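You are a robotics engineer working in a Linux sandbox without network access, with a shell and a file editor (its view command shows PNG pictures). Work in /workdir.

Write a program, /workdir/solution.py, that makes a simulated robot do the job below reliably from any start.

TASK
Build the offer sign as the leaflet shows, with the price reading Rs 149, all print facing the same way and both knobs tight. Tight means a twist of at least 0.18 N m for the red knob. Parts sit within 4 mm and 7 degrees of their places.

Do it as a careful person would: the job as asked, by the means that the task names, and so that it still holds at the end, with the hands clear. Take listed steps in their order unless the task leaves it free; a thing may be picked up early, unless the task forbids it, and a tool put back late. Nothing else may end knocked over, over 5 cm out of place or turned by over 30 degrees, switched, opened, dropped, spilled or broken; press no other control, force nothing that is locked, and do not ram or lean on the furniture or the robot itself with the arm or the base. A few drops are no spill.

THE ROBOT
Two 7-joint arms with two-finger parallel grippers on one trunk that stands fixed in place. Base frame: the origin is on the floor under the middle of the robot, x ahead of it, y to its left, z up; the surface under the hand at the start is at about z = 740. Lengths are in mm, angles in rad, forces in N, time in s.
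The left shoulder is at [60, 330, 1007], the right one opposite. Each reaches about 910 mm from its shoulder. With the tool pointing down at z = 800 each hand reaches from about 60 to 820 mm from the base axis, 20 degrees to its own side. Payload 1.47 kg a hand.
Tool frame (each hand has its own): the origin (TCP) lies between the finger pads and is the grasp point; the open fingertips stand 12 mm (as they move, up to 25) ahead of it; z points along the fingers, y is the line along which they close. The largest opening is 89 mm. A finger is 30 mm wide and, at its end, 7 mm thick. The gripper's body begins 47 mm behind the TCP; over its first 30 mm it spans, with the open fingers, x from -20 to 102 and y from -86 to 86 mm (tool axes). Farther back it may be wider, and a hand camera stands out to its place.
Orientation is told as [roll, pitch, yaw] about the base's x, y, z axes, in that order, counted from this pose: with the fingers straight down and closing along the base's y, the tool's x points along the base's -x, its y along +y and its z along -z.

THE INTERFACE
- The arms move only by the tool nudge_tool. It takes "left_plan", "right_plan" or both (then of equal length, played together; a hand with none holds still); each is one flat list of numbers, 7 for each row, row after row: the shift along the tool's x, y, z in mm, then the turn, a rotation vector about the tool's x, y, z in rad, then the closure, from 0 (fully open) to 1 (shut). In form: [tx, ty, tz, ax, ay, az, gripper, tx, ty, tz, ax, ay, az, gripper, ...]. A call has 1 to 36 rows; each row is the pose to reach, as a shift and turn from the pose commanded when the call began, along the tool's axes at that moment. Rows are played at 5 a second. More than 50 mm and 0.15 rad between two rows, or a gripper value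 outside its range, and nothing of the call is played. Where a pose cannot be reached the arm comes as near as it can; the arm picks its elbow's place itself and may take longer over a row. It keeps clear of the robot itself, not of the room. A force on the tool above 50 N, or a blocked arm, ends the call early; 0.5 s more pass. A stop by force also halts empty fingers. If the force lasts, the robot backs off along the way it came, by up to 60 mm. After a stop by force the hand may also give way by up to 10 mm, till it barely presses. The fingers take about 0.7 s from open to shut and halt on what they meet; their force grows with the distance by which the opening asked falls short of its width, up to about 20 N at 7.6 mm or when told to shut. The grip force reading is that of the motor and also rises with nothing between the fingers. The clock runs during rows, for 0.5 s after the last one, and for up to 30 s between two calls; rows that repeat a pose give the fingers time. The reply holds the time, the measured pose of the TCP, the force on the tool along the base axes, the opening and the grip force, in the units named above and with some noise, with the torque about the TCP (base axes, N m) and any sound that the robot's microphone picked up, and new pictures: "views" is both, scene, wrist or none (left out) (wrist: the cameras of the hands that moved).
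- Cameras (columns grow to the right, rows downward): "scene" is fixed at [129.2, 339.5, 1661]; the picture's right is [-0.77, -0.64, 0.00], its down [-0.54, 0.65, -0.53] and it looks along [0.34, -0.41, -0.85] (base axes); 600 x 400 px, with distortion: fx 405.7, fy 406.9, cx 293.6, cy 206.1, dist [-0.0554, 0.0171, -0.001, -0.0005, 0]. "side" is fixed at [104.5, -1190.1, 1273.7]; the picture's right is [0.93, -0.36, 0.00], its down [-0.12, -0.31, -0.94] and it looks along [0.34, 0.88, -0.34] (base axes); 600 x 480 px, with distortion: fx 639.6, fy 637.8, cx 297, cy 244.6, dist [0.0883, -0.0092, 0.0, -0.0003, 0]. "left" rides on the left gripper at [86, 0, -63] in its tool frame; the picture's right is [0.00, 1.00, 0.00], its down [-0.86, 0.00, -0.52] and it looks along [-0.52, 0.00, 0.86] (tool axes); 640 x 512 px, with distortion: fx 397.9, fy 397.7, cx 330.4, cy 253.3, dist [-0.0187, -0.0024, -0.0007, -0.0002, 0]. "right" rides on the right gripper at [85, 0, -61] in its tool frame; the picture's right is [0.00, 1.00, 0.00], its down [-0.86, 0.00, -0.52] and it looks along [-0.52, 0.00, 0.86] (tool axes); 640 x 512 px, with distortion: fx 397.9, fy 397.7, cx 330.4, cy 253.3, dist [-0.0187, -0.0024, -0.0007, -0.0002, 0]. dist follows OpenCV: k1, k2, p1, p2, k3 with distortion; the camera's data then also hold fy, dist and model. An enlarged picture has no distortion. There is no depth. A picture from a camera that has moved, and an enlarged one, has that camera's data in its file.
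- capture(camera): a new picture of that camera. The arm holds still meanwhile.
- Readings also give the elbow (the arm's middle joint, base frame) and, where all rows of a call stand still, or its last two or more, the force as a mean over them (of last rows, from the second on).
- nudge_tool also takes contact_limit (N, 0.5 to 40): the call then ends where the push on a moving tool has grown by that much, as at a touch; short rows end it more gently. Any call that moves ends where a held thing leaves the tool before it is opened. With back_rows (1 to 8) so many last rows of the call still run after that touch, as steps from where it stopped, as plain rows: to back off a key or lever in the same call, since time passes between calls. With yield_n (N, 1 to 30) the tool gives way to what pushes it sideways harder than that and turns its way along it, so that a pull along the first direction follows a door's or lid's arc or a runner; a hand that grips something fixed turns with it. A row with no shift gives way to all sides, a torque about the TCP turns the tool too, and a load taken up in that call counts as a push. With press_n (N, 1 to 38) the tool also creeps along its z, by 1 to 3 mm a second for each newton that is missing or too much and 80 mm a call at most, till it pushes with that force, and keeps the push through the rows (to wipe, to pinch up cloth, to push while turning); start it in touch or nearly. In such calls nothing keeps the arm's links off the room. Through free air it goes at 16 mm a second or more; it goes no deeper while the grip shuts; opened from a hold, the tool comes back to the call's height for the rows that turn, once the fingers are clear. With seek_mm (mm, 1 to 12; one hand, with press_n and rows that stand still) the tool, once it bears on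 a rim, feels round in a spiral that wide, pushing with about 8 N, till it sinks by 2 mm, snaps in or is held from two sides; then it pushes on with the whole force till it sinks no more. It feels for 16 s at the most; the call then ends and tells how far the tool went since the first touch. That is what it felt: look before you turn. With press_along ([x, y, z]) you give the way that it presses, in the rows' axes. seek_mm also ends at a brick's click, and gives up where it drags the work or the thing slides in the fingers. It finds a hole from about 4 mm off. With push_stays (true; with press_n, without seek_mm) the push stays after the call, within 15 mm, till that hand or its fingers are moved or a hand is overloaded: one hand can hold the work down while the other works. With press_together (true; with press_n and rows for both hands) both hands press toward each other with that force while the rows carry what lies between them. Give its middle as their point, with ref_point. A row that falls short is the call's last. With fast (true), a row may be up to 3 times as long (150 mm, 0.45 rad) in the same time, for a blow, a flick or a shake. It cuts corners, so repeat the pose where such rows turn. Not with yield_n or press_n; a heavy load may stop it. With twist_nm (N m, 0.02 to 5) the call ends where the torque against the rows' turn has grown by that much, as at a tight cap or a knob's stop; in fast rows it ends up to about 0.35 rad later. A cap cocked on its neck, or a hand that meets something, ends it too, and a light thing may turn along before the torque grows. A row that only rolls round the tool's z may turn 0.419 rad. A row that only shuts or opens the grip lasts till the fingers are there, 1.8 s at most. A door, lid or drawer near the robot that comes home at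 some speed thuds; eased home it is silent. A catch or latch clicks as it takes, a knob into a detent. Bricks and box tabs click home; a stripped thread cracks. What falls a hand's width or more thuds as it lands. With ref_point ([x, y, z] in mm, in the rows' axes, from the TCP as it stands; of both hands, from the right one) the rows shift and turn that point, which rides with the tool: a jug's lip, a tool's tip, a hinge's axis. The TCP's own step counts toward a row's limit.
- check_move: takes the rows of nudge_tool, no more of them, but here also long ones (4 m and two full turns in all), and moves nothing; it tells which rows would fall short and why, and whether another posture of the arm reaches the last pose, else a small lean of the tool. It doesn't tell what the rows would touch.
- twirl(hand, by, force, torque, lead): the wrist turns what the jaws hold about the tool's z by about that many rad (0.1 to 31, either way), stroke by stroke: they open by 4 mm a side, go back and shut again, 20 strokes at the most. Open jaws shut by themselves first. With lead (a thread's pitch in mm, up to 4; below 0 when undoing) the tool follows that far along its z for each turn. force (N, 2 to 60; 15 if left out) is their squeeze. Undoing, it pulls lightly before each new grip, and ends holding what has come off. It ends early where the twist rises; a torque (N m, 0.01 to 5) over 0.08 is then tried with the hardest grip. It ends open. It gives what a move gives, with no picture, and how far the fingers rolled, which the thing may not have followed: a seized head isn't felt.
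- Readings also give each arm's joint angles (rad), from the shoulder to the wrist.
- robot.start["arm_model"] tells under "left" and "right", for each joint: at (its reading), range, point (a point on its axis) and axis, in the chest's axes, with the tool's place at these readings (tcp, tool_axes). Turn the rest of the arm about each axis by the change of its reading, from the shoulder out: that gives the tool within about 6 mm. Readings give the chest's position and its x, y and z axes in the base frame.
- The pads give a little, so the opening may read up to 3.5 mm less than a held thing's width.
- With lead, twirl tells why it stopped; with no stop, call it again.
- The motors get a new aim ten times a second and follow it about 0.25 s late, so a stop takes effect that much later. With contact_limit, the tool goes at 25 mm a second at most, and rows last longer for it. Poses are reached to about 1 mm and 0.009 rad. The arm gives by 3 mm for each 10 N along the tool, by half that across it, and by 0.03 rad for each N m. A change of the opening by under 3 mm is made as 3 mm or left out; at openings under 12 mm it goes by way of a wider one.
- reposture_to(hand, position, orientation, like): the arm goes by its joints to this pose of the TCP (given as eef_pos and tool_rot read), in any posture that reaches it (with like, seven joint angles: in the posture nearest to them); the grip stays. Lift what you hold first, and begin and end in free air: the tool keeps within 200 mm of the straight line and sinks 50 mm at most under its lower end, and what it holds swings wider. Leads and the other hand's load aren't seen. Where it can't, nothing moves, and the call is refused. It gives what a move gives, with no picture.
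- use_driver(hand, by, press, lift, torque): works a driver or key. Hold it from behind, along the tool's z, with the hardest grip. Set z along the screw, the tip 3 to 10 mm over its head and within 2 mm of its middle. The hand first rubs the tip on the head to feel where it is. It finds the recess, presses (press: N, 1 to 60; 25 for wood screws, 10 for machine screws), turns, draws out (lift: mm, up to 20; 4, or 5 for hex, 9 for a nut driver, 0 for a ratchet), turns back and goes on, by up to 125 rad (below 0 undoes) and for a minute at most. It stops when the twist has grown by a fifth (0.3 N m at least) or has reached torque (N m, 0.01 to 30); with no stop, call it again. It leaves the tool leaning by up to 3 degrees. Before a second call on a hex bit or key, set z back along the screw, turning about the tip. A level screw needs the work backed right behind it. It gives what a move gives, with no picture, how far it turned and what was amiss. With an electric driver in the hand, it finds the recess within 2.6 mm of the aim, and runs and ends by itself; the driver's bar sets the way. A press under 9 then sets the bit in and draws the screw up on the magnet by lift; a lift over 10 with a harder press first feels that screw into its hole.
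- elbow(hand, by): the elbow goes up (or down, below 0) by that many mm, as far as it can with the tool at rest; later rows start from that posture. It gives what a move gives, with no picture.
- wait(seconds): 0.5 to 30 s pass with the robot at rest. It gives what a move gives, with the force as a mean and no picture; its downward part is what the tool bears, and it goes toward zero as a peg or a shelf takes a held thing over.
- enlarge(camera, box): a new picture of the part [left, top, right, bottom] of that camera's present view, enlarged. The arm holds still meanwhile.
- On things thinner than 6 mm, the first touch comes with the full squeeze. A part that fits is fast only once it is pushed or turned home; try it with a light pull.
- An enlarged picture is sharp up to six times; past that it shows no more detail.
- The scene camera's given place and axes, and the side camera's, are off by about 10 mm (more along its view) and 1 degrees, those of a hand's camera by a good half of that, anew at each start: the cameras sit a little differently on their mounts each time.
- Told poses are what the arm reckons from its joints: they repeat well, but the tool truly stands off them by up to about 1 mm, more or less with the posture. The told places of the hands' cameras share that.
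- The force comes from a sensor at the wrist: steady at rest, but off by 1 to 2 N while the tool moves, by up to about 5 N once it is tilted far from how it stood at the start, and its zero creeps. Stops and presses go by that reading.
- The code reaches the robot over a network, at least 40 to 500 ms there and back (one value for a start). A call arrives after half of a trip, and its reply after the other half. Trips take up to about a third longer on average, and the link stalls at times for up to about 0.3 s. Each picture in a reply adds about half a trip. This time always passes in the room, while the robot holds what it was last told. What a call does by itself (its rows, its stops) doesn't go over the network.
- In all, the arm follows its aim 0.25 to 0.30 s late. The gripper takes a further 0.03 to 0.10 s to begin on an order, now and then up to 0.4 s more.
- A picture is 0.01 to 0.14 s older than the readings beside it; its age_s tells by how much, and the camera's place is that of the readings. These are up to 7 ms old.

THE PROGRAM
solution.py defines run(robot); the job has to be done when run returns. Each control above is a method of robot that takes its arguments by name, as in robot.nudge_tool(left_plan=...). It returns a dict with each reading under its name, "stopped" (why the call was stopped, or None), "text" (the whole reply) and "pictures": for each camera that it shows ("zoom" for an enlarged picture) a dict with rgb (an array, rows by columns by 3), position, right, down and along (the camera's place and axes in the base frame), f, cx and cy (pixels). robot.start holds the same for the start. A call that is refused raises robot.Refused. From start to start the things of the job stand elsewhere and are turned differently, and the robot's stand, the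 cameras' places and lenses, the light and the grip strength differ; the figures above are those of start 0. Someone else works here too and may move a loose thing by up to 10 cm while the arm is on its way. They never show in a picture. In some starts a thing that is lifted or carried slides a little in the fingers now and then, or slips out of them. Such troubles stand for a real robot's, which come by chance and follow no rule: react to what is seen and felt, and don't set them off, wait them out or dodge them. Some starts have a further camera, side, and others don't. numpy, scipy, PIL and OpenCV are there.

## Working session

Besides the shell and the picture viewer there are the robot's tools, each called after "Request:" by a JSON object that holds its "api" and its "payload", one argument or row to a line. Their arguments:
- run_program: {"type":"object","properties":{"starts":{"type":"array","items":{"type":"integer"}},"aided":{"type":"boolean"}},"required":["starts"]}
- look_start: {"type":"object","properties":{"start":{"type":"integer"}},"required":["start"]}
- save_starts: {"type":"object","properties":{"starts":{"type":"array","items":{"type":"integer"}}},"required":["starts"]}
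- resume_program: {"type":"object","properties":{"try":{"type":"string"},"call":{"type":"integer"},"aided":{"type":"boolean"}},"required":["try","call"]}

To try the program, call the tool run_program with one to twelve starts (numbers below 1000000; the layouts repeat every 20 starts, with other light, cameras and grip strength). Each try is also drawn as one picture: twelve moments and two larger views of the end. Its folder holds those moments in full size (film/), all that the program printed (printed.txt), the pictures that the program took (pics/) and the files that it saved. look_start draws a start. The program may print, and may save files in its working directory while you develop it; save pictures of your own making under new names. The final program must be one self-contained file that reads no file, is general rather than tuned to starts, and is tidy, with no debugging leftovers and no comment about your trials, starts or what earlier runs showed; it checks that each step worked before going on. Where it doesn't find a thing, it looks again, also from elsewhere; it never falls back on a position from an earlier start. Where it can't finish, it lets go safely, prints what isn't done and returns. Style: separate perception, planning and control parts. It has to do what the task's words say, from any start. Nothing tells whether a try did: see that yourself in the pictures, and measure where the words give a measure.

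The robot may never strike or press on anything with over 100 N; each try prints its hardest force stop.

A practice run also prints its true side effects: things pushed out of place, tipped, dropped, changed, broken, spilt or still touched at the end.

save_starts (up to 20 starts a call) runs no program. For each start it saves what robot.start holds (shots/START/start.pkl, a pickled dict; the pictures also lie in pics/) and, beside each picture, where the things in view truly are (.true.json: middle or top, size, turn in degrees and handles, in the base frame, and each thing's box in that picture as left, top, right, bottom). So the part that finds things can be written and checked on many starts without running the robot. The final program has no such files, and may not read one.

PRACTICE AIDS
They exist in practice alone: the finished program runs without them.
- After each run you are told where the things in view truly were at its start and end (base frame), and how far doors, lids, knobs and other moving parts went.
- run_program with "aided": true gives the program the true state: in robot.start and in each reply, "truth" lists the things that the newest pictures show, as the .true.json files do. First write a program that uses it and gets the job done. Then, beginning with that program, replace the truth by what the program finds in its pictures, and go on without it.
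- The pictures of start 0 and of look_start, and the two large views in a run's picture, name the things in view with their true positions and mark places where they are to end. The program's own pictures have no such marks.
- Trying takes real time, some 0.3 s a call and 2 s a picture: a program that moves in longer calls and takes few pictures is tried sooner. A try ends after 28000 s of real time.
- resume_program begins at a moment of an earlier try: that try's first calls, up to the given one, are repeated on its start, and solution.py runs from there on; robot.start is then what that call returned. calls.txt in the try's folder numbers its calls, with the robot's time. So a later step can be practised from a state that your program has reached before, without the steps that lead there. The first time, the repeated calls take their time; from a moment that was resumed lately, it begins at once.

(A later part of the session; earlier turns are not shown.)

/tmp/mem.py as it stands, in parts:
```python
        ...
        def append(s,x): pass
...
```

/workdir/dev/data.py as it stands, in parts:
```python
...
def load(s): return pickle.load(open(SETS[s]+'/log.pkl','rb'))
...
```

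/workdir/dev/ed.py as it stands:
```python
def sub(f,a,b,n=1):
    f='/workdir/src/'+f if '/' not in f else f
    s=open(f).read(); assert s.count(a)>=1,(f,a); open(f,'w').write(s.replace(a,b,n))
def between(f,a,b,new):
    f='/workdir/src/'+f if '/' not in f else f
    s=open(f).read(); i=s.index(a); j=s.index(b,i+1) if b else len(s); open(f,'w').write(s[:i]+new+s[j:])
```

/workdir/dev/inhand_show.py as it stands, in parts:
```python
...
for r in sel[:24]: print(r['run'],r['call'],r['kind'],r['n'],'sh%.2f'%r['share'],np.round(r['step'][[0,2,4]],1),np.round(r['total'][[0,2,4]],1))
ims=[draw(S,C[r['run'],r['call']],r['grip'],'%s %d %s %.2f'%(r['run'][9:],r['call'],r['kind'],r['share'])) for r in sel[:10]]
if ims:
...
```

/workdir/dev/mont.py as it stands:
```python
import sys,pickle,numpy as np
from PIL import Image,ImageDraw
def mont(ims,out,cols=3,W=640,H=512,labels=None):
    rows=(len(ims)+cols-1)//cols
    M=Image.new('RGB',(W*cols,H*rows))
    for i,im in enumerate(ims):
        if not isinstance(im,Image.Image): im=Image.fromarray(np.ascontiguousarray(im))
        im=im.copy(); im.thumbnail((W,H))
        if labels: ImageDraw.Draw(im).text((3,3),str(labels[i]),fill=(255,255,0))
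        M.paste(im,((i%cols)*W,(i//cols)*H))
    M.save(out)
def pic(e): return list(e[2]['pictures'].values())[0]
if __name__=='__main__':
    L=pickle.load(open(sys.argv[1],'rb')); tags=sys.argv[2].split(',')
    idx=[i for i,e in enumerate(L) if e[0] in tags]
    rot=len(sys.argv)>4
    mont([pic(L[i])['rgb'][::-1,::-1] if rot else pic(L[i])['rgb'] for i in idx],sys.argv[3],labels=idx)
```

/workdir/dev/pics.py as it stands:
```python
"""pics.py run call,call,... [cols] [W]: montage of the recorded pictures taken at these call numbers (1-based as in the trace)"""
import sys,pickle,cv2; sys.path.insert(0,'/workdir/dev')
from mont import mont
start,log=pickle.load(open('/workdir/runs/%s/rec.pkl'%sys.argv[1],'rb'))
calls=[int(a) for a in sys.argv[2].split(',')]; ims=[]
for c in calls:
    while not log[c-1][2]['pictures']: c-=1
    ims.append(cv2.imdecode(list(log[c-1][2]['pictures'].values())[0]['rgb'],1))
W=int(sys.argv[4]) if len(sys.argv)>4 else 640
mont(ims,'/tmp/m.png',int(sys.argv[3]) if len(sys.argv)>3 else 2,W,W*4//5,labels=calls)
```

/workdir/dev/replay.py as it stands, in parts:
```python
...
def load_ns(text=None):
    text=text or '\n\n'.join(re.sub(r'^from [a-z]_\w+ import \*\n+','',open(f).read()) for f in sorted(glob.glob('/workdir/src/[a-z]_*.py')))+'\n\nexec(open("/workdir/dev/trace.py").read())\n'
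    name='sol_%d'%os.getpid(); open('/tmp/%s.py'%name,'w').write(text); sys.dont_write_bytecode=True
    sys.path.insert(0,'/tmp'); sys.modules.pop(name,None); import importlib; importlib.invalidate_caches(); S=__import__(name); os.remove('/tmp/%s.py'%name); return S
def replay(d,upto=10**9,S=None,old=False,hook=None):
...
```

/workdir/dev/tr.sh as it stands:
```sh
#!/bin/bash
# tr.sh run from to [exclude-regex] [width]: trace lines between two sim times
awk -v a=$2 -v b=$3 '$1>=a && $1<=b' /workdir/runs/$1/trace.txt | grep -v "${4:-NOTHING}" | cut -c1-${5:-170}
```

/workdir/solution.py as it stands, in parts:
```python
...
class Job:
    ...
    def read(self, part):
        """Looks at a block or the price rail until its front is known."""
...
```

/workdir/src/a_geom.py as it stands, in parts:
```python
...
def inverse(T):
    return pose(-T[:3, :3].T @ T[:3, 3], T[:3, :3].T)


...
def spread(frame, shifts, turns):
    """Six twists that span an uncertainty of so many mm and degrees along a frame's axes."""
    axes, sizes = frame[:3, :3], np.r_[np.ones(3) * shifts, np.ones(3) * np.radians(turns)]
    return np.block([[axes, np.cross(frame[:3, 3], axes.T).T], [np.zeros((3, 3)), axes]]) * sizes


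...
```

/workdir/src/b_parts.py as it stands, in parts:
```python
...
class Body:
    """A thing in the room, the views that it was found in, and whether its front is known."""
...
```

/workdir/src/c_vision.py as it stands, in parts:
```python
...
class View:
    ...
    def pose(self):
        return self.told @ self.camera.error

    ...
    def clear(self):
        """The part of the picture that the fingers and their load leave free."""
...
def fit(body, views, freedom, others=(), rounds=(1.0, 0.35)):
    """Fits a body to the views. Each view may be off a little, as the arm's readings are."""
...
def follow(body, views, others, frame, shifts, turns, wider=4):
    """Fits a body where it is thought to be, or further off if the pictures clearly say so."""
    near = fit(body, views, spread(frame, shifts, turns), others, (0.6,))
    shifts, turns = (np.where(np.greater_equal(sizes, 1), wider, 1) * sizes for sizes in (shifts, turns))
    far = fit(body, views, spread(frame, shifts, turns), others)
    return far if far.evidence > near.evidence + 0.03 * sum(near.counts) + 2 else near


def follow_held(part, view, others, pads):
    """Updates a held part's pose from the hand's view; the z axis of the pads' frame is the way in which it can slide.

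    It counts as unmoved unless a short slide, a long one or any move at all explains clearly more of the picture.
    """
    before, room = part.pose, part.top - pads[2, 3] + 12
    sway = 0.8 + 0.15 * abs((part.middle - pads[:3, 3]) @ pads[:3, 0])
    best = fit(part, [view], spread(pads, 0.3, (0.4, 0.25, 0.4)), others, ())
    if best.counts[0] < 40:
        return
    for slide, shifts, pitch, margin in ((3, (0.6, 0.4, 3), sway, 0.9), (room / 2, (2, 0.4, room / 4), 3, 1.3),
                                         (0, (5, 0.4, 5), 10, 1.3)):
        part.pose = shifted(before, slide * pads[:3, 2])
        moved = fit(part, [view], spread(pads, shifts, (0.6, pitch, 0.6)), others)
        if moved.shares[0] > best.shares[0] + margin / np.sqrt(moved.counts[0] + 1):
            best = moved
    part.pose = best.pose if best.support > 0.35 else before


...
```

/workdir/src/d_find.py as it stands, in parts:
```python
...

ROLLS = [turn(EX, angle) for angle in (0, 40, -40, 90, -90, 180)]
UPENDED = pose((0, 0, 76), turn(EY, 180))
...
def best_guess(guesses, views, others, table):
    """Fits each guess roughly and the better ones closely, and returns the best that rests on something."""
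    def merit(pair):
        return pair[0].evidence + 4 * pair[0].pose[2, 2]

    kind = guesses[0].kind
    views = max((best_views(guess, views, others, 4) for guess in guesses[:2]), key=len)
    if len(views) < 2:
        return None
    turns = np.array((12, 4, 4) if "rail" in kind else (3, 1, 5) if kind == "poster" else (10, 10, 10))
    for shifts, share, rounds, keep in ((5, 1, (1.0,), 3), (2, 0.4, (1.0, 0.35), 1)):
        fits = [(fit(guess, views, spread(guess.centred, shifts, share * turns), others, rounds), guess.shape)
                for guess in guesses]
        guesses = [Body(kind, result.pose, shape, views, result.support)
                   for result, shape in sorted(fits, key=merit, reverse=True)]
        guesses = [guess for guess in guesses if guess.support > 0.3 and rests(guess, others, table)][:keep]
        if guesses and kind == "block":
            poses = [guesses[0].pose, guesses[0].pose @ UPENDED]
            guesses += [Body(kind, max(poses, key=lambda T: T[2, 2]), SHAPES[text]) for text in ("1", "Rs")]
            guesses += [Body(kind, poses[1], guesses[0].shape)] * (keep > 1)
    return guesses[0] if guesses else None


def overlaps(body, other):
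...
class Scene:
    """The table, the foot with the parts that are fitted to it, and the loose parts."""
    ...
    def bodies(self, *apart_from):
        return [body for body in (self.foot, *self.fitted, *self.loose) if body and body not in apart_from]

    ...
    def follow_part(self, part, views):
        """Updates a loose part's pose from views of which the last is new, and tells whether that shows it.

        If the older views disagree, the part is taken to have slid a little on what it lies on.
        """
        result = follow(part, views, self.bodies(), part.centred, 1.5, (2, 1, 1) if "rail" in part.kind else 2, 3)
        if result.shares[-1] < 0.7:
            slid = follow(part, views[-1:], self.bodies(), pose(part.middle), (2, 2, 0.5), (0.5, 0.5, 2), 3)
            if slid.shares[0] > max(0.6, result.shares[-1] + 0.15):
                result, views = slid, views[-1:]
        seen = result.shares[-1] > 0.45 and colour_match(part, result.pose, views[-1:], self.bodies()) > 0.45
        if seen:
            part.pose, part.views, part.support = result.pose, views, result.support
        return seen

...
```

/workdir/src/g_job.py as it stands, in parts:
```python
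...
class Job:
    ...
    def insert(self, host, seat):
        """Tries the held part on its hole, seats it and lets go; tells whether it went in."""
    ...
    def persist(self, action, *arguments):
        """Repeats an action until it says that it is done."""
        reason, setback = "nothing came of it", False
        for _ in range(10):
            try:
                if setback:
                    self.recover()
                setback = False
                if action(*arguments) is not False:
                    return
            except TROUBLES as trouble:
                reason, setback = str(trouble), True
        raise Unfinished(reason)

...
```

```bash
cd /workdir; dev/tr.sh 043_start152 786 850 "set_fingers\|wrench" 170; dev/tr.sh 043_start152 2500 2600 "set_fingers\|wrench" 170;  python dev/pics.py 043_start152 313,317,321,333,455,451 3 520 2>&1 | tail -2
```

```text
  786 #438 p81   follow top rail s0.65 held n357 d [ 0.2  0.  -0.2] [ 0.3  1.3 -0. ]
  786 #438 p81   follow foot s0.90 c1.00 [1.] [89] d [ 0.1  0.3 -0. ] [-0. -0.  0.]
  788 #439 p81  set_down [525.72, -75.51, 887.0]
  798 #443 p82   follow top rail s0.69 held n353 d [0.1 0.2 1.3] [-0.4 -0.4  0.1]
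  822 #455 p84   follow top rail s0.74 c1.00 [0.69 0.8 ] [297 355] d [ 1.  -0.1 -0.9] [0.2 0.  0. ]
  822 #455 p84 install top rail foot [0,0,147]
  822 #455 p84  pick top rail@[584.1, 369.3, 752.4] y-174 l0 G([0, 0, 37] a[0.0, 0.0, -1.0] w10)
  829 #458 p85   follow top rail s0.75 c1.00 [0.69 0.8  0.77] [297 355 356] d [0.4 0.1 0.7] [-0.  0.  0.]
  843 #467 p86   follow top rail s0.72 held n343 d [ 0.  -0.  -0.1] [-0.1  0.   0. ]
  843 #467 p86  insert foot@[525.7, -75.5, 757.0] y-153 l0 [0.0, 0.0, 147.0]
 2504 #1570 p253   follow top rail s0.61 held n345 d [0.  0.  0.5] [-0.2 -0.4  0. ]
 2504 #1570 p253   follow foot s0.94 c1.00 [1.] [164] d [ 0.5 -0.2  0.1] [-0.   0.  -0.1]
 2507 #1571 p253  set_down [525.28, -75.3, 887.0]
 2517 #1575 p254   follow top rail s0.76 held n347 d [ 0.   0.1 -0.5] [ 0.4  0.3 -0. ]
 2542 #1587 p256   follow top rail s0.90 c1.00 [0.98 0.83] [355 354] d [-8.   0.2 -1.2] [ 0.2  0.2 -0.1]
 2542 #1587 p256 install top rail foot [0,0,147]
 2542 #1587 p256  pick top rail@[593.8, 370.2, 752.9] y-173 l0 G([0, 0, 37] a[0.0, 0.0, -1.0] w10)
 2548 #1590 p257   follow top rail s0.94 c1.00 [0.99 0.88 0.97] [355 320 356] d [-0.1  0.1  0.4] [-0.1  0.   0. ]
 2563 #1599 p258   follow top rail s0.82 held n347 d [-0.1  0.1  0. ] [-0.1 -0.1 -0. ]
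 2563 #1599 p258  insert foot@[525.3, -75.3, 757.0] y-154 l0 [0.0, 0.0, 147.0]
 2573 #1603 p259   follow top rail s0.72 held n341 d [-0.  -0.  -0.3] [ 0.5  0.2 -0. ]
 2573 #1603 p259   follow foot s0.90 c1.00 [1.] [94] d [-0.3  0.4 -0. ] [-0.  -0.   0.1]
 2583 #1609 p259  confirm top rail@[525.7, -75.5, 900.0] y-153 l0
 2591 #1615 p261   follow foot s0.91 c1.00 [1.   0.86] [186 173] d [ 0.1 -0.   0.1] [ 0.   0.  -0.1]
 2591 #1615 p261   follow top rail s0.89 c1.00 [0.85 0.94] [352 524] d [ 0.2 -0.4  0.2] [-0.3 -0.1  0.1]
 2591 #1615 p261 install knob top rail [-100.0,0,16.2]
 2591 #1615 p261  park left
 2597 #1616 p261  pick knob@[483.1, -412.0, 753.7] y-5 l3 G([0, 0, 32] a[0.0, 0.0, -1.0] w26)
```

View /tmp/m.png

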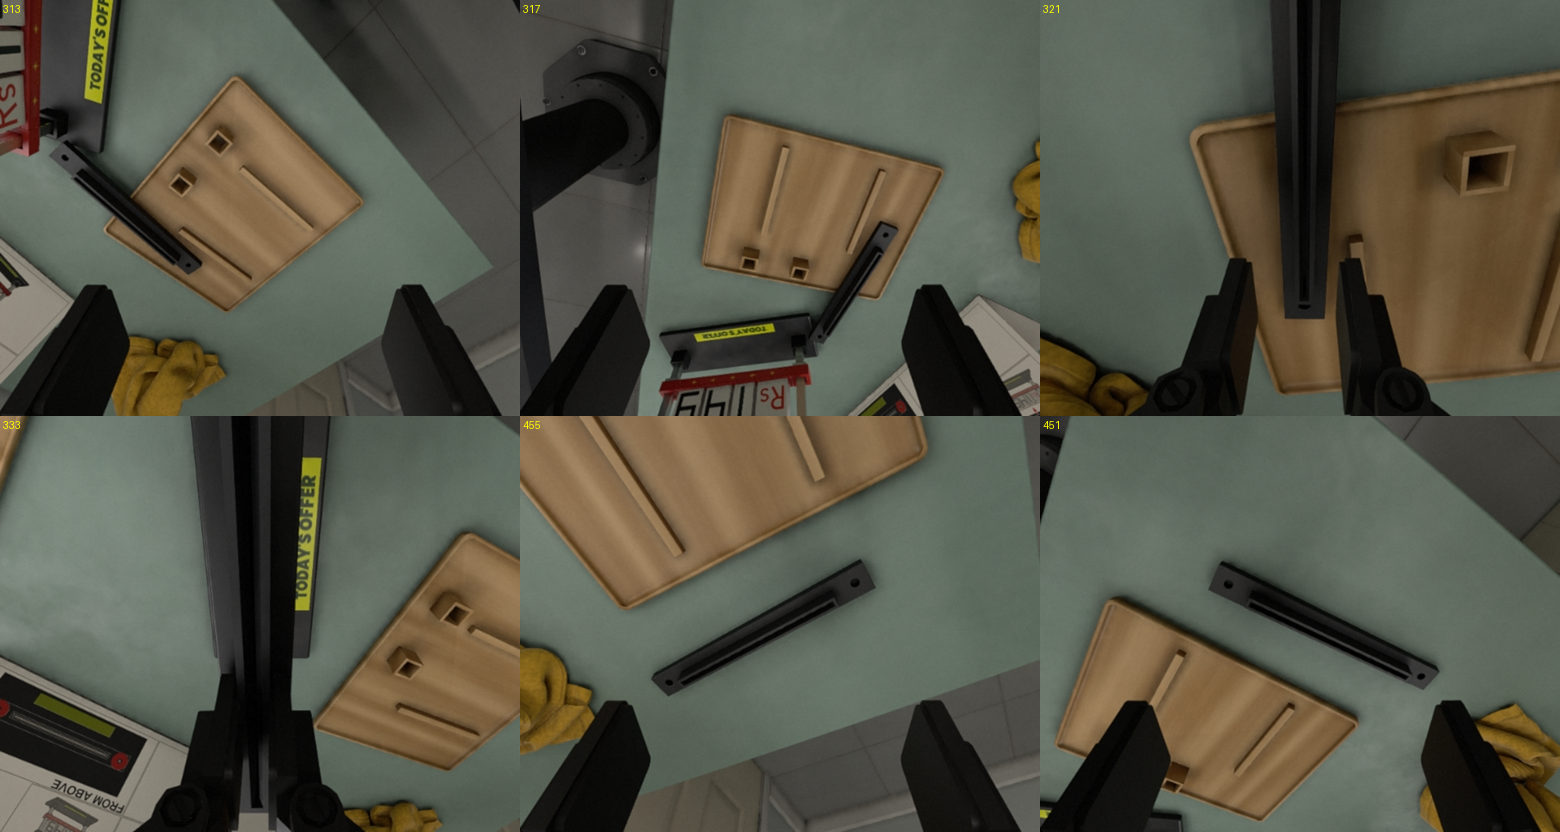

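```bash
cd /workdir; cat > /tmp/scan.py <<'E'
import sys; sys.path.insert(0,'/workdir/dev')
from replay import *
import io,contextlib
out=[]
def hook(S):
    old=S.Scene.follow_part
    def fp(self,part,views):
        if 'rail' in part.kind or part.kind=='poster':
            others=self.bodies(part); res=[]
            for x in (0,-16,16,-32,32):
                t=S.Body(part.kind,part.pose@S.pose((x,0,0)),part.shape)
                r=S.fit(t,views,S.spread(t.centred,(6,1.5,1.5),(2,1,1)),others)
                res.append('%+.0f:%.2f'%((S.inverse(part.pose)@r.pose)[0,3],r.support))
            out.append('%s %d %s'%(part.kind,len(views),' '.join(res)))
        return old(self,part,views)
    S.Scene.follow_part=fp
for run in sys.argv[1:]:
    out.clear()
    with contextlib.redirect_stdout(io.StringIO()):
        replay(run,620 if '152' in run else 10**9,old=True,hook=hook)
    print(run); print('\n'.join('   '+o for o in out),flush=True)
E
export OMP_NUM_THREADS=1; (python /tmp/scan.py 043_start152 043_start142 043_start146 043_start147 > /tmp/o1.txt 2>&1 &  python /tmp/scan.py 043_start144 043_start154 043_start153 043_start150 > /tmp/o2.txt 2>&1; wait); cat /tmp/o1.txt /tmp/o2.txt
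```

```text
043_start152
   price rail 4 +0:0.92 -21:0.71 +21:0.73 -37:0.65 +22:0.72
   top rail 3 -2:0.70 -17:0.77 +14:0.65 -32:0.90 +33:0.54
   top rail 2 +3:0.74 -30:0.92 +14:0.69 -30:0.92 +32:0.62
   top rail 3 +1:0.74 -22:0.83 +14:0.69 -31:0.93 +30:0.61
   top rail 2 +4:0.72 -28:0.88 +18:0.67 -28:0.87 +29:0.63
   top rail 3 -1:0.75 -29:0.90 +15:0.69 -29:0.90 +29:0.62
043_start142
   price rail 4 +0:0.92 -21:0.70 +21:0.71 -21:0.70 +22:0.72
   top rail 4 -0:0.92 -16:0.80 +14:0.79 -30:0.73 +31:0.71
   poster 4 -1:0.89 -18:0.70 +16:0.69 -33:0.66 +35:0.60
043_start146
   price rail 4 -0:0.90 -0:0.91 +21:0.70 -21:0.73 +21:0.70
   top rail 4 -0:0.87 -15:0.76 +16:0.74 -29:0.71 +32:0.67
   poster 4 +0:0.90 -23:0.70 +17:0.68 -33:0.61 +35:0.61
043_start147
   price rail 4 -0:0.93 -21:0.80 +21:0.76 -22:0.79 +25:0.70
   price rail 2 +1:0.96 -14:0.72 +10:0.75 -34:0.63 +36:0.64
   price rail 3 -0:0.96 -20:0.76 +21:0.75 -22:0.75 +21:0.75
   top rail 4 -0:0.84 -16:0.70 +12:0.73 -33:0.59 +31:0.61
   poster 4 +0:0.60 -6:0.51 +18:0.55 -34:0.42 +35:0.52
   poster 2 -5:0.62 -15:0.53 +17:0.50 -32:0.49 +29:0.43
   poster 3 +0:0.86 -13:0.56 +25:0.54 -26:0.57 +29:0.53
043_start144
   price rail 4 -0:0.89 -21:0.70 +20:0.67 -21:0.70 +35:0.63
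   top rail 4 -0:0.90 -16:0.81 +16:0.80 -33:0.77 +32:0.73
   poster 3 -1:0.79 -10:0.69 +17:0.73 -35:0.71 +35:0.65
043_start154
   price rail 4 +0:0.88 -21:0.67 +20:0.67 -21:0.66 +21:0.67
   top rail 4 +0:0.84 -10:0.76 +15:0.77 -30:0.66 +32:0.71
   poster 4 +0:0.82 -7:0.72 +17:0.72 -34:0.71 +27:0.69
043_start153
   price rail 4 +0:0.95 -21:0.74 +21:0.75 -21:0.74 +21:0.75
   top rail 4 +0:0.87 -16:0.74 +16:0.74 -32:0.67 +34:0.68
   poster 4 -1:0.76 -20:0.57 +17:0.60 -36:0.63 +38:0.55
043_start150
```

```bash
cd /workdir; dev/tr.sh 043_start155 700 760 "set_fingers" 190 | head -30; echo; dev/tr.sh 043_start150 630 700 "set_fingers" 190 | head -24; echo;  dev/tr.sh 043_start150 990 1075 "set_fingers" 190 | head -40
```

```text
  700 #429 p85   = wrench [-0.7, 0.0, -0.2, 0.0, -0.13, -0.02] at [544.3, 30.3, 951.0] w9.6
  702 #431 p85   = wrench [-0.7, -0.5, 0.1, 0.09, -0.12, -0.01] at [545.0, 31.1, 941.3] w9.6
  704 #433 p85  confirm top rail@[544.4, 30.8, 900.0] y-47 l0
  711 #439 p87   follow foot s0.94 c1.00 [1.   0.93] [167 134] d [0.2 0.1 0. ] [-0.  0.  0.]
  711 #439 p87   follow top rail s0.82 c1.00 [0.82 0.85] [338 441] d [0.6 0.5 0.2] [-0.1  0.2 -0.2]
  711 #439 p87 install knob top rail [-100.0,0,16.2]
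  711 #439 p87  park left
  716 #440 p87  pick knob@[530.7, -253.7, 754.3] y-5 l1 G([0, 0, 32] a[0.0, 0.0, -1.0] w26)
  721 #443 p88   follow knob s0.86 c1.00 [0.86 0.9  0.94 0.93] [40 40 38 75] d [ 0.1 -0.  -0.2] [-0.3 -0.5 -1.2]
  725 #445 p88   >> nudge_tool {'contact_limit': 6} stopped in row 3 (right hand): the force on the tool changed by as much as was asked; the commanded pose now lies on the row's line, as fa
  725 #445 p88   !! Setback the fingers met something at the knob
  725 #445 p88 recover
  729 #448 p88 install knob top rail [-100.0,0,16.2]
  729 #448 p88  pick knob@[544.0, -174.7, 754.3] y-6 l0 G([0, 0, 32] a[0.0, 0.0, -1.0] w26)
  732 #451 p89   follow knob s0.84 c1.00 [0.76 0.92 0.89 0.94] [50 40 40 75] d [0.  0.2 0. ] [-0.1  0.4 -1.1]
  737 #454 p89   = wrench [-0.2, -0.1, 0.4, 0.03, -0.04, -0.03] at [543.1, -174.7, 778.5] w45.2
  742 #457 p89   = wrench [-0.2, 0.1, 0.3, 0.0, -0.04, -0.02] at [543.7, -174.8, 795.8] w28.1
  744 #460 p90   follow knob s0.90 held n64 d [ 0.  -0.1  0.1] [-0.  -0.   0.1]
  744 #460 p90  insert top rail@[545.4, 30.6, 900.0] y-47 l0 [-100.0, 0.0, 16.2]
  749 #463 p91   follow knob s0.86 held n55 d [ 0.  -0.1 -0. ] [-0.  -0.   0.1]
  749 #463 p91   follow foot s0.90 c1.00 [0.99] [103] d [-0.5  0.6  0. ] [0.  0.  0.2]
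  749 #463 p91   follow top rail s0.75 c1.00 [0.78] [334] d [-0.2 -0.2  0.1] [0.1 0.  0. ]
  752 #465 p91   = wrench [-0.2, 0.0, 0.3, 0.0, -0.04, -0.02] at [476.9, 105.6, 946.3] w28.1
  754 #467 p91   = wrench [0.1, -0.1, -1.5, 0.02, -0.04, -0.02] at [476.4, 105.2, 935.8] w28.1
  755 #468 p91  confirm knob@[477.2, 104.8, 911.3] y-47 l0

  630 #340 p63  confirm top rail@[509.0, -52.3, 900.0] y32 l0
  637 #346 p65   follow foot s0.89 c1.00 [1.   0.85] [167 217] d [ 0.4  0.  -0.1] [ 0.  -0.   0.1]
  637 #346 p65   follow top rail s0.92 c1.00 [0.94 0.93] [348 439] d [-0.6 -0.4 -0.1] [ 0.6 -0.1  0.3]
  637 #346 p65 install knob top rail [-100.0,0,16.2]
  637 #346 p65  park left
  643 #347 p65  pick knob@[386.7, -267.7, 753.9] y-1 l0 G([0, 0, 32] a[0.0, 0.0, -1.0] w26)
  648 #350 p66   follow knob s0.87 c1.00 [0.91 0.87 0.88 0.97] [44 37 38 75] d [0.1 0.1 0.2] [-0.1  0.2  0. ]
  652 #352 p66   >> nudge_tool {'contact_limit': 6} stopped in row 3 (right hand): the force on the tool changed by as much as was asked; the commanded pose now lies on the row's line, as fa
  652 #352 p66   !! Setback the fingers met something at the knob
  652 #352 p66 recover
  657 #355 p66 install knob top rail [-100.0,0,16.2]
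  657 #355 p66  pick knob@[385.4, -347.9, 753.6] y0 l1 G([0, 0, 32] a[0.0, 0.0, -1.0] w26)
  660 #358 p67   follow knob s0.88 c1.00 [0.92 0.91 0.9  0.96] [40 38 40 75] d [0.1 0.3 0.4] [ 0.5  1.1 -0.6]
  666 #361 p67   = wrench [0.3, 0.1, -0.3, 0.0, 0.03, 0.01] at [385.5, -347.8, 777.8] w45.2
  671 #364 p67   = wrench [0.2, 0.3, -0.4, -0.03, 0.02, -0.01] at [385.5, -348.2, 796.1] w28.1
  674 #367 p68   follow knob s0.92 held n64 d [0.1 0.1 0.1] [-0. -0.  0.]
  674 #367 p68  insert top rail@[509.1, -52.6, 900.0] y33 l0 [-100.0, 0.0, 16.2]
  680 #370 p69   follow knob s0.97 held n65 d [ 0.   0.1 -0. ] [-0. -0.  0.]
  680 #370 p69   follow foot s0.90 c1.00 [1.] [95] d [-0.6 -0.4 -0. ] [-0.   0.   0.2]
  680 #370 p69   follow top rail s0.88 c1.00 [0.91] [349] d [ 0.4  0.2 -0. ] [ 0.1 -0.  -0. ]
  683 #372 p69   = wrench [0.1, 0.2, -0.4, -0.01, 0.0, 0.0] at [425.8, -107.9, 945.6] w28.1
  686 #374 p69   = wrench [0.0, 0.0, -1.8, 0.0, -0.02, 0.0] at [425.9, -107.7, 935.4] w28.1
  687 #375 p69  confirm knob@[425.5, -107.9, 911.1] y33 l0
  695 #381 p71   follow foot s0.92 c1.00 [1.   0.93] [ 96 132] d [0.2 0.2 0. ] [ 0.  0. -0.]

  990 #512 p71  pick knob@[386.9, -267.6, 754.1] y-1 l0 G([0, 0, 32] a[0.0, 0.0, -1.0] w26)
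 1001 #518 p73   follow knob s0.00 c0.00 [0. 0.] [74 74] d [ 0.  -0.3 -0. ] [ 0. -0.  0.]
 1001 #518 p73   follow knob s0.00 c0.00 [0.] [74] d [-0.1 -0.5  0. ] [ 0. -0.  0.]
 1001 #518 p73   lose knob@[386.9, -267.6, 754.1] y-1 l0
 1001 #518 p73    search [386.86, -267.57, 754.08]
 1001 #518 p73     park left
 1022 #527 p75     = take_stock poster@[589.2, -311.2, 781.1] y-90 l0 s0.81 | 7@[441.8, -383.7, 780.8] y-90 l0 s0.81 | 5@[518.0, -310.4, 781.4] y-91 l0 s0.81 | knob@[406.2, -305.5, 754.5] y0
 1022 #527 p75   !! Setback the knob has moved
 1022 #527 p75 recover
 1027 #530 p75 install knob top rail [100.0,0,16.2]
 1027 #530 p75  pick knob@[406.2, -305.5, 754.5] y0 l1 G([0, 0, 32] a[0.0, 0.0, -1.0] w27)
 1031 #533 p76   follow knob s0.87 c1.00 [0.87 0.91 0.96] [40 40 75] d [ 0.2 -0.  -0.5] [ 0.4 -0.5  0.1]
 1036 #535 p76   >> nudge_tool {'contact_limit': 6} stopped in row 3 (right hand): the force on the tool changed by as much as was asked; the commanded pose now lies on the row's line, as fa
 1037 #536 p76   = wrench [-0.7, 0.0, 1.6, 0.02, 0.03, 0.0] at [409.1, -305.0, 781.2] w45.2
 1042 #539 p76   = wrench [0.5, 0.0, -0.4, 0.01, 0.08, -0.01] at [409.0, -304.9, 798.5] w28.1
 1044 #540 p76   >> nudge_tool {'contact_limit': 8} stopped in row 6 (right hand): the force on the tool changed by as much as was asked; the commanded pose now lies on the row's line, as fa
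 1046 #541 p76   !! Setback the knob doesn't come free
 1046 #541 p76 recover
 1050 #544 p76 install knob top rail [100.0,0,16.2]
 1050 #544 p76  pick knob@[409.3, -304.5, 754.0] y0 l0 G([0, 0, 32] a[0.0, 0.0, -1.0] w26)
 1054 #547 p77   follow knob s0.55 c1.00 [0.84 0.34 0.19 0.95] [40 40 75 74] d [-1.1  0.3 -1.8] [0.5 0.1 0.1]
 1060 #550 p77   = wrench [0.4, 0.0, -0.2, 0.01, 0.07, -0.01] at [409.1, -304.4, 776.4] w44.7
 1065 #553 p77   = wrench [0.7, 0.1, -0.4, 0.0, 0.1, -0.01] at [409.1, -304.0, 794.9] w28.1
 1067 #556 p78   follow knob s0.90 held n62 d [ 0.1  0.1 -0.1] [ 0. -0. -0.]
 1067 #556 p78  insert top rail@[509.0, -52.6, 900.0] y33 l0 [100.0, 0.0, 16.2]
 1073 #559 p79   follow knob s0.93 held n63 d [ 0.   0.1 -0.1] [ 0. -0. -0.]
 1073 #559 p79   follow foot s0.93 c1.00 [0.98] [178] d [-1.3 -0.2  0.1] [ 0.   0.  -0.1]
 1073 #559 p79   follow top rail s0.94 c1.00 [0.98] [233] d [ 0.5 -0.5  0. ] [-0.   0.  -0.3]
```

```bash
cd /workdir; python - <<'E'
import pickle,numpy as np
for run,calls in (('043_start155',[443,444,445]),('043_start150',[350,351,352,534,535])):
    start,log=pickle.load(open('runs/%s/rec.pkl'%run,'rb'))
    for c in calls:
        m,k,q=log[c-1]
        print(run,c,m,q['right_eef_pos'],np.round(q['right_tool_rot'],2),q['right_wrist_force'],q['right_wrist_torque'],q['right_gripper_width'])
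E
python dev/pics.py 043_start155 443 1 640; cp /tmp/m.png /tmp/a.png; python dev/pics.py 043_start150 350,533,547 3 640; python -c "
import cv2,numpy as np
a=cv2.imread('/tmp/a.png');b=cv2.imread('/tmp/m.png');cv2.imwrite('/tmp/m.png',np.vstack([np.hstack([a,b[:,:640]]),b[:,640:]]))"
```

```text
Traceback (most recent call last):
  File "<stdin>", line 6, in <module>
KeyError: 'right_eef_pos'
```

View /tmp/m.png

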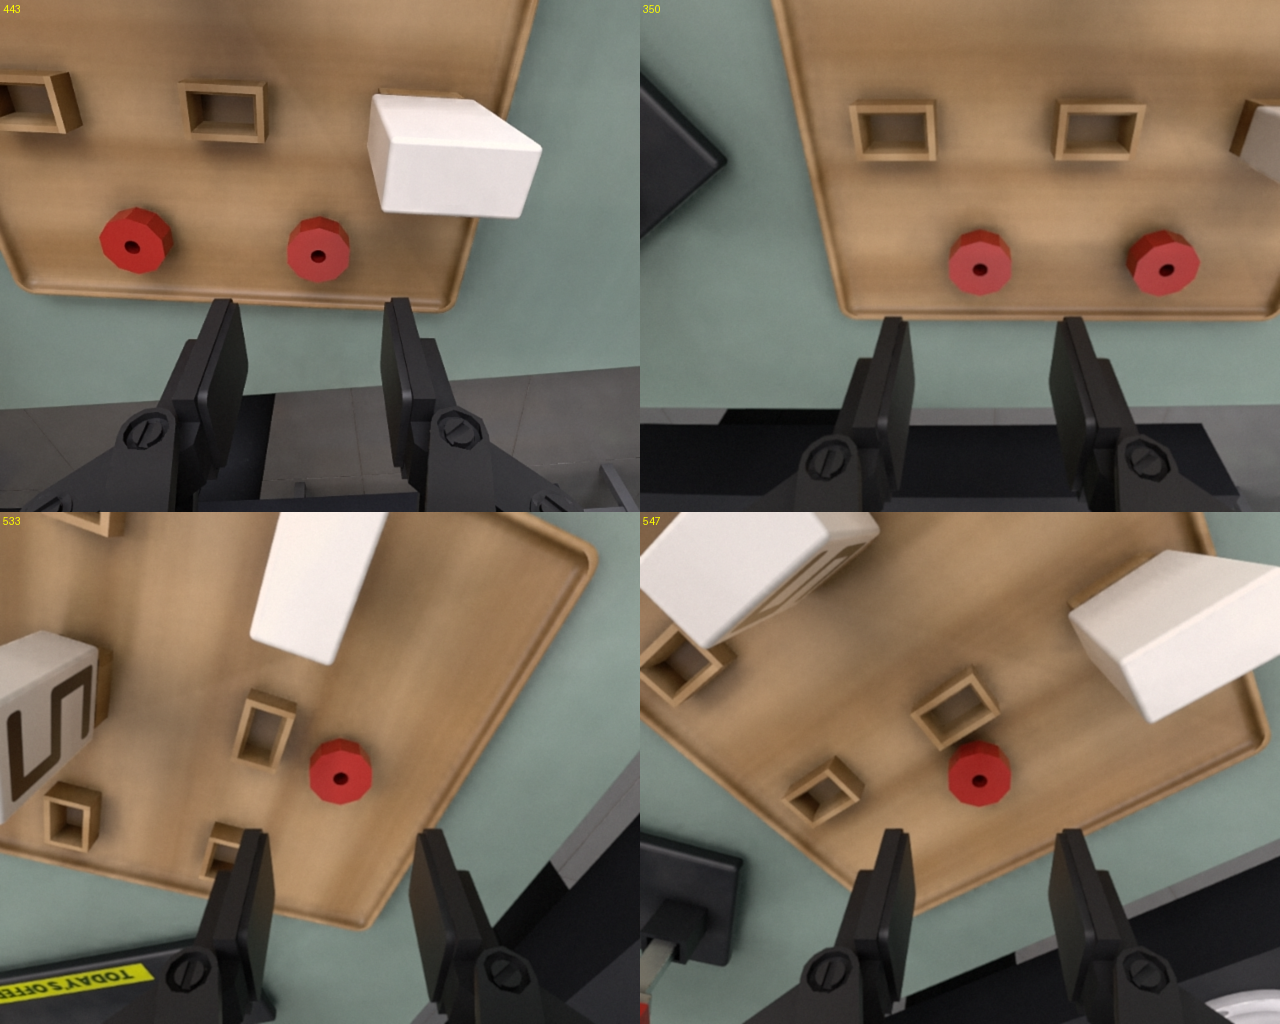

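```bash
cd /workdir; cat > /tmp/e2.py <<'E'
import sys; sys.path.insert(0,'/workdir/dev')
from ed import *
sub('src/c_vision.py','''def follow_held(part''','''def shunt(body, views, others):
    """Moves a long part along its length if the views clearly say so; its few cross edges are easily mistaken."""
    start, fits = body.pose, []
    for by in (0, -16, 16, -32, 32):
        body.pose = start @ pose((by, 0, 0))
        fits.append(fit(body, views, spread(body.centred, (6, 1.5, 1.5), (2, 1, 1)), others))
    best, body.pose = max(fits, key=lambda result: result.support), start
    if best.support > fits[0].support + 0.06:
        body.pose, body.support = best.pose, best.support


def follow_held(part''')
sub('src/d_find.py','''            guesses += [Body(kind, poses[1], guesses[0].shape)] * (keep > 1)
''','''            guesses += [Body(kind, poses[1], guesses[0].shape)] * (keep > 1)
    if guesses and kind in LONG_PARTS:
        shunt(guesses[0], views, others)
''')
sub('src/d_find.py','''ROLLS = [''','''LONG_PARTS = "price rail", "top rail", "poster"
ROLLS = [''')
sub('src/d_find.py','''        result = follow(part, views, self.bodies(), part.centred, 1.5, (2, 1, 1) if "rail" in part.kind else 2, 3)
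''','''        if part.kind in LONG_PARTS and len(views) > 1:
            shunt(part, views, self.bodies())
        result = follow(part, views, self.bodies(), part.centred, 1.5, (2, 1, 1) if "rail" in part.kind else 2, 3)
''')
sub('src/g_job.py','''        for _ in range(10):
            try:
                if setback:''','''        for _ in range(14):
            try:
                if setback:''')
E
python /tmp/e2.py; cat dev/slips.py | head -30; grep -l "left the tool\|slipped out" runs/0[34]*/trace.txt | wc -l; ls -d runs/0[34]* | wc -l; for f in runs/03[3-9]*/trace.txt runs/04*/trace.txt; do awk -v f=$f '/ install /{k=$5" "$6} / pick /{ph="pick"} / insert /{ph="insert"} / set_down /{ph="set_down"} /!! Setback.*(left the tool|slipped out)/{print substr(f,6,12), $1, k, ph}' $f; done
```

```text
import re,glob,sys,collections
tot=collections.Counter()
for d in sorted(glob.glob('/workdir/runs/0[2-9]*')):
    if int(d.split('/')[-1][:3])<int(sys.argv[1]): continue
    try: L=open(d+'/trace.txt').read().split('\n')
    except FileNotFoundError: continue
    if 'survey' not in L[0]: continue
    held=None; ev=[]; tot['runs']+=1
    for l in L:
        m=re.search(r' pick (.+?)@',l)
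        if m: cand=m.group(1); held=None
        if re.search(r'= set_fingers 0 ->',l) and 'cand' in dir(): held=cand; tot['picks']+=1
        elif '= set_fingers' in l or 'confirm' in l: held=None
        m=re.search(r'follow (.+?) s([\d.]+) .* d \[(.*?)\] \[(.*?)\]',l)
        if m and m.group(1)==held:
            dd=[float(x) for x in m.group(3).split()]; r=[float(x) for x in m.group(4).split()]
            if max(map(abs,dd))>2.5 or abs(r[1])>4: ev.append('%s %s s%s x%.0f z%.0f r%.0f'%(l.split()[0],held,m.group(2),dd[0],dd[2],r[1]))
        if re.search('slipped|left the tool|leaves the tool|no longer',l) and '>>' not in l: ev.append(l.split()[0]+' OUT '+str(held))
    if ev: print(d.split('/')[-1],' | '.join(ev[:6])); tot['with']+=1
print(tot)
10
65
036_start95/ 832 top rail pick
041_start112 1325 poster top insert
042_start123 251 post foot insert
042_start125 576 top rail pick
042_start137 239 post foot insert
043_start149 242 post foot insert
```

```bash
cd /workdir; cat build.py; python build.py; awk 'length>120{print FILENAME":"FNR": "$0}' src/*.py; python - <<'E'
import ast,re,collections
src=open('/workdir/solution.py').read(); t=ast.parse(src)
names=collections.Counter(re.findall(r'\w+',src))
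defs=[]
for n in ast.walk(t):
    if isinstance(n,(ast.FunctionDef,ast.ClassDef)): defs.append(n.name)
    if isinstance(n,ast.Assign):
        for tg in n.targets:
            for x in ast.walk(tg):
                if isinstance(x,ast.Name): defs.append(x.id)
                if isinstance(x,ast.Attribute): defs.append(x.attr)
    if isinstance(n,(ast.Import,ast.ImportFrom)): defs+= [a.asname or a.name for a in n.names]
print([d for d in set(defs) if names[d]<2])
# unused locals / args
for f in ast.walk(t):
    if isinstance(f,ast.FunctionDef):
        loads={x.id for x in ast.walk(f) if isinstance(x,ast.Name) and isinstance(x.ctx,ast.Load)}
        stores={x.id for x in ast.walk(f) if isinstance(x,ast.Name) and isinstance(x.ctx,ast.Store)}|{a.arg for a in f.args.args}
        u=stores-loads-{'_','self'}
        if u: print(f.name,u)
E
head -40 solution.py
```

```text
"""python build.py [dev]: joins src/*.py into solution.py (dev: with the tracing footer)."""
import sys,glob,re
parts=[re.sub(r'^from [a-z]_\w+ import \*\n+','',open(f).read()) for f in sorted(glob.glob('/workdir/src/[a-z]_*.py'))]
text='\n\n'.join(parts)
if 'dev' in sys.argv: text+='\n\nexec(open("/workdir/dev/trace.py").read())\n'
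open('/workdir/solution.py','w').write(text)
print(len(text.split('\n')),'lines')
2339 lines
src/d_find.py:161:                        for attitude in attitudes for floor in ((2, 14) if "rail" in kind and attitude[2, 2] == 1 else (5,))]
src/e_plan.py:218:             yield grasp_at(part, np.array([x, 0, z]), axes, way.width, way.opening, 0.3 * rank + abs(pitch) / 10, way.floor)
src/e_plan.py:313:     turnable = (stand for stand in stands if any(cost < 6 for cost, _ in pick_options(reach, stand, righting, obstacles)))
src/e_plan.py:388:     cost = 6 * np.maximum(far, 660) + 1.5 * (np.abs(first) + np.abs(second)) + 0.5 * np.abs(run) - 6 * np.minimum(margin, 25)
src/f_control.py:29:         return pose(self.reading("eef_pos"), Rotation.from_euler("xyz", self.reading("tool_rot")).as_matrix() @ TOOL_DOWN)
src/g_job.py:107:                 foot = calibrate(arm.camera, agreeing(own), [view for view in views + close if view.camera is arm.camera])
src/g_job.py:386:             along = (arm.tool[:3, 3] + np.cross(EZ, push[3:]) / max(push[2], 1) * 1000 - arm.load.middle) @ host.pose[:3, 0]
src/g_job.py:417:         plans = [(*plan_strokes(arm.reach, knob, rail, self.scene.obstacles(knob, rail)), arm) for arm in self.arms.values()]
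['RIDGE_TOP', '__len__', '__post_init__']
box {'k'}
import copy
import itertools
from contextlib import suppress
from dataclasses import dataclass, field
from functools import cached_property

import cv2
import numpy as np
from scipy.linalg import expm
from scipy.ndimage import gaussian_filter1d
from scipy.optimize import least_squares
from scipy.spatial.transform import Rotation

# =============================================================================
# Geometry
# =============================================================================

EX, EY, EZ = np.eye(3)
TOOL_DOWN = np.diag([-1.0, 1.0, -1.0])


def unit(v):
    v = np.asarray(v, float)
    return v / np.maximum(np.linalg.norm(v, axis=-1, keepdims=True), 1e-12)


def turn(axis, degrees):
    return Rotation.from_rotvec(unit(axis) * np.radians(degrees)).as_matrix()


def pose(position=(0, 0, 0), rotation=np.eye(3)):
    T = np.eye(4)
    T[:3, :3], T[:3, 3] = rotation, position
    return T


def inverse(T):
    return pose(-T[:3, :3].T @ T[:3, 3], T[:3, :3].T)
```

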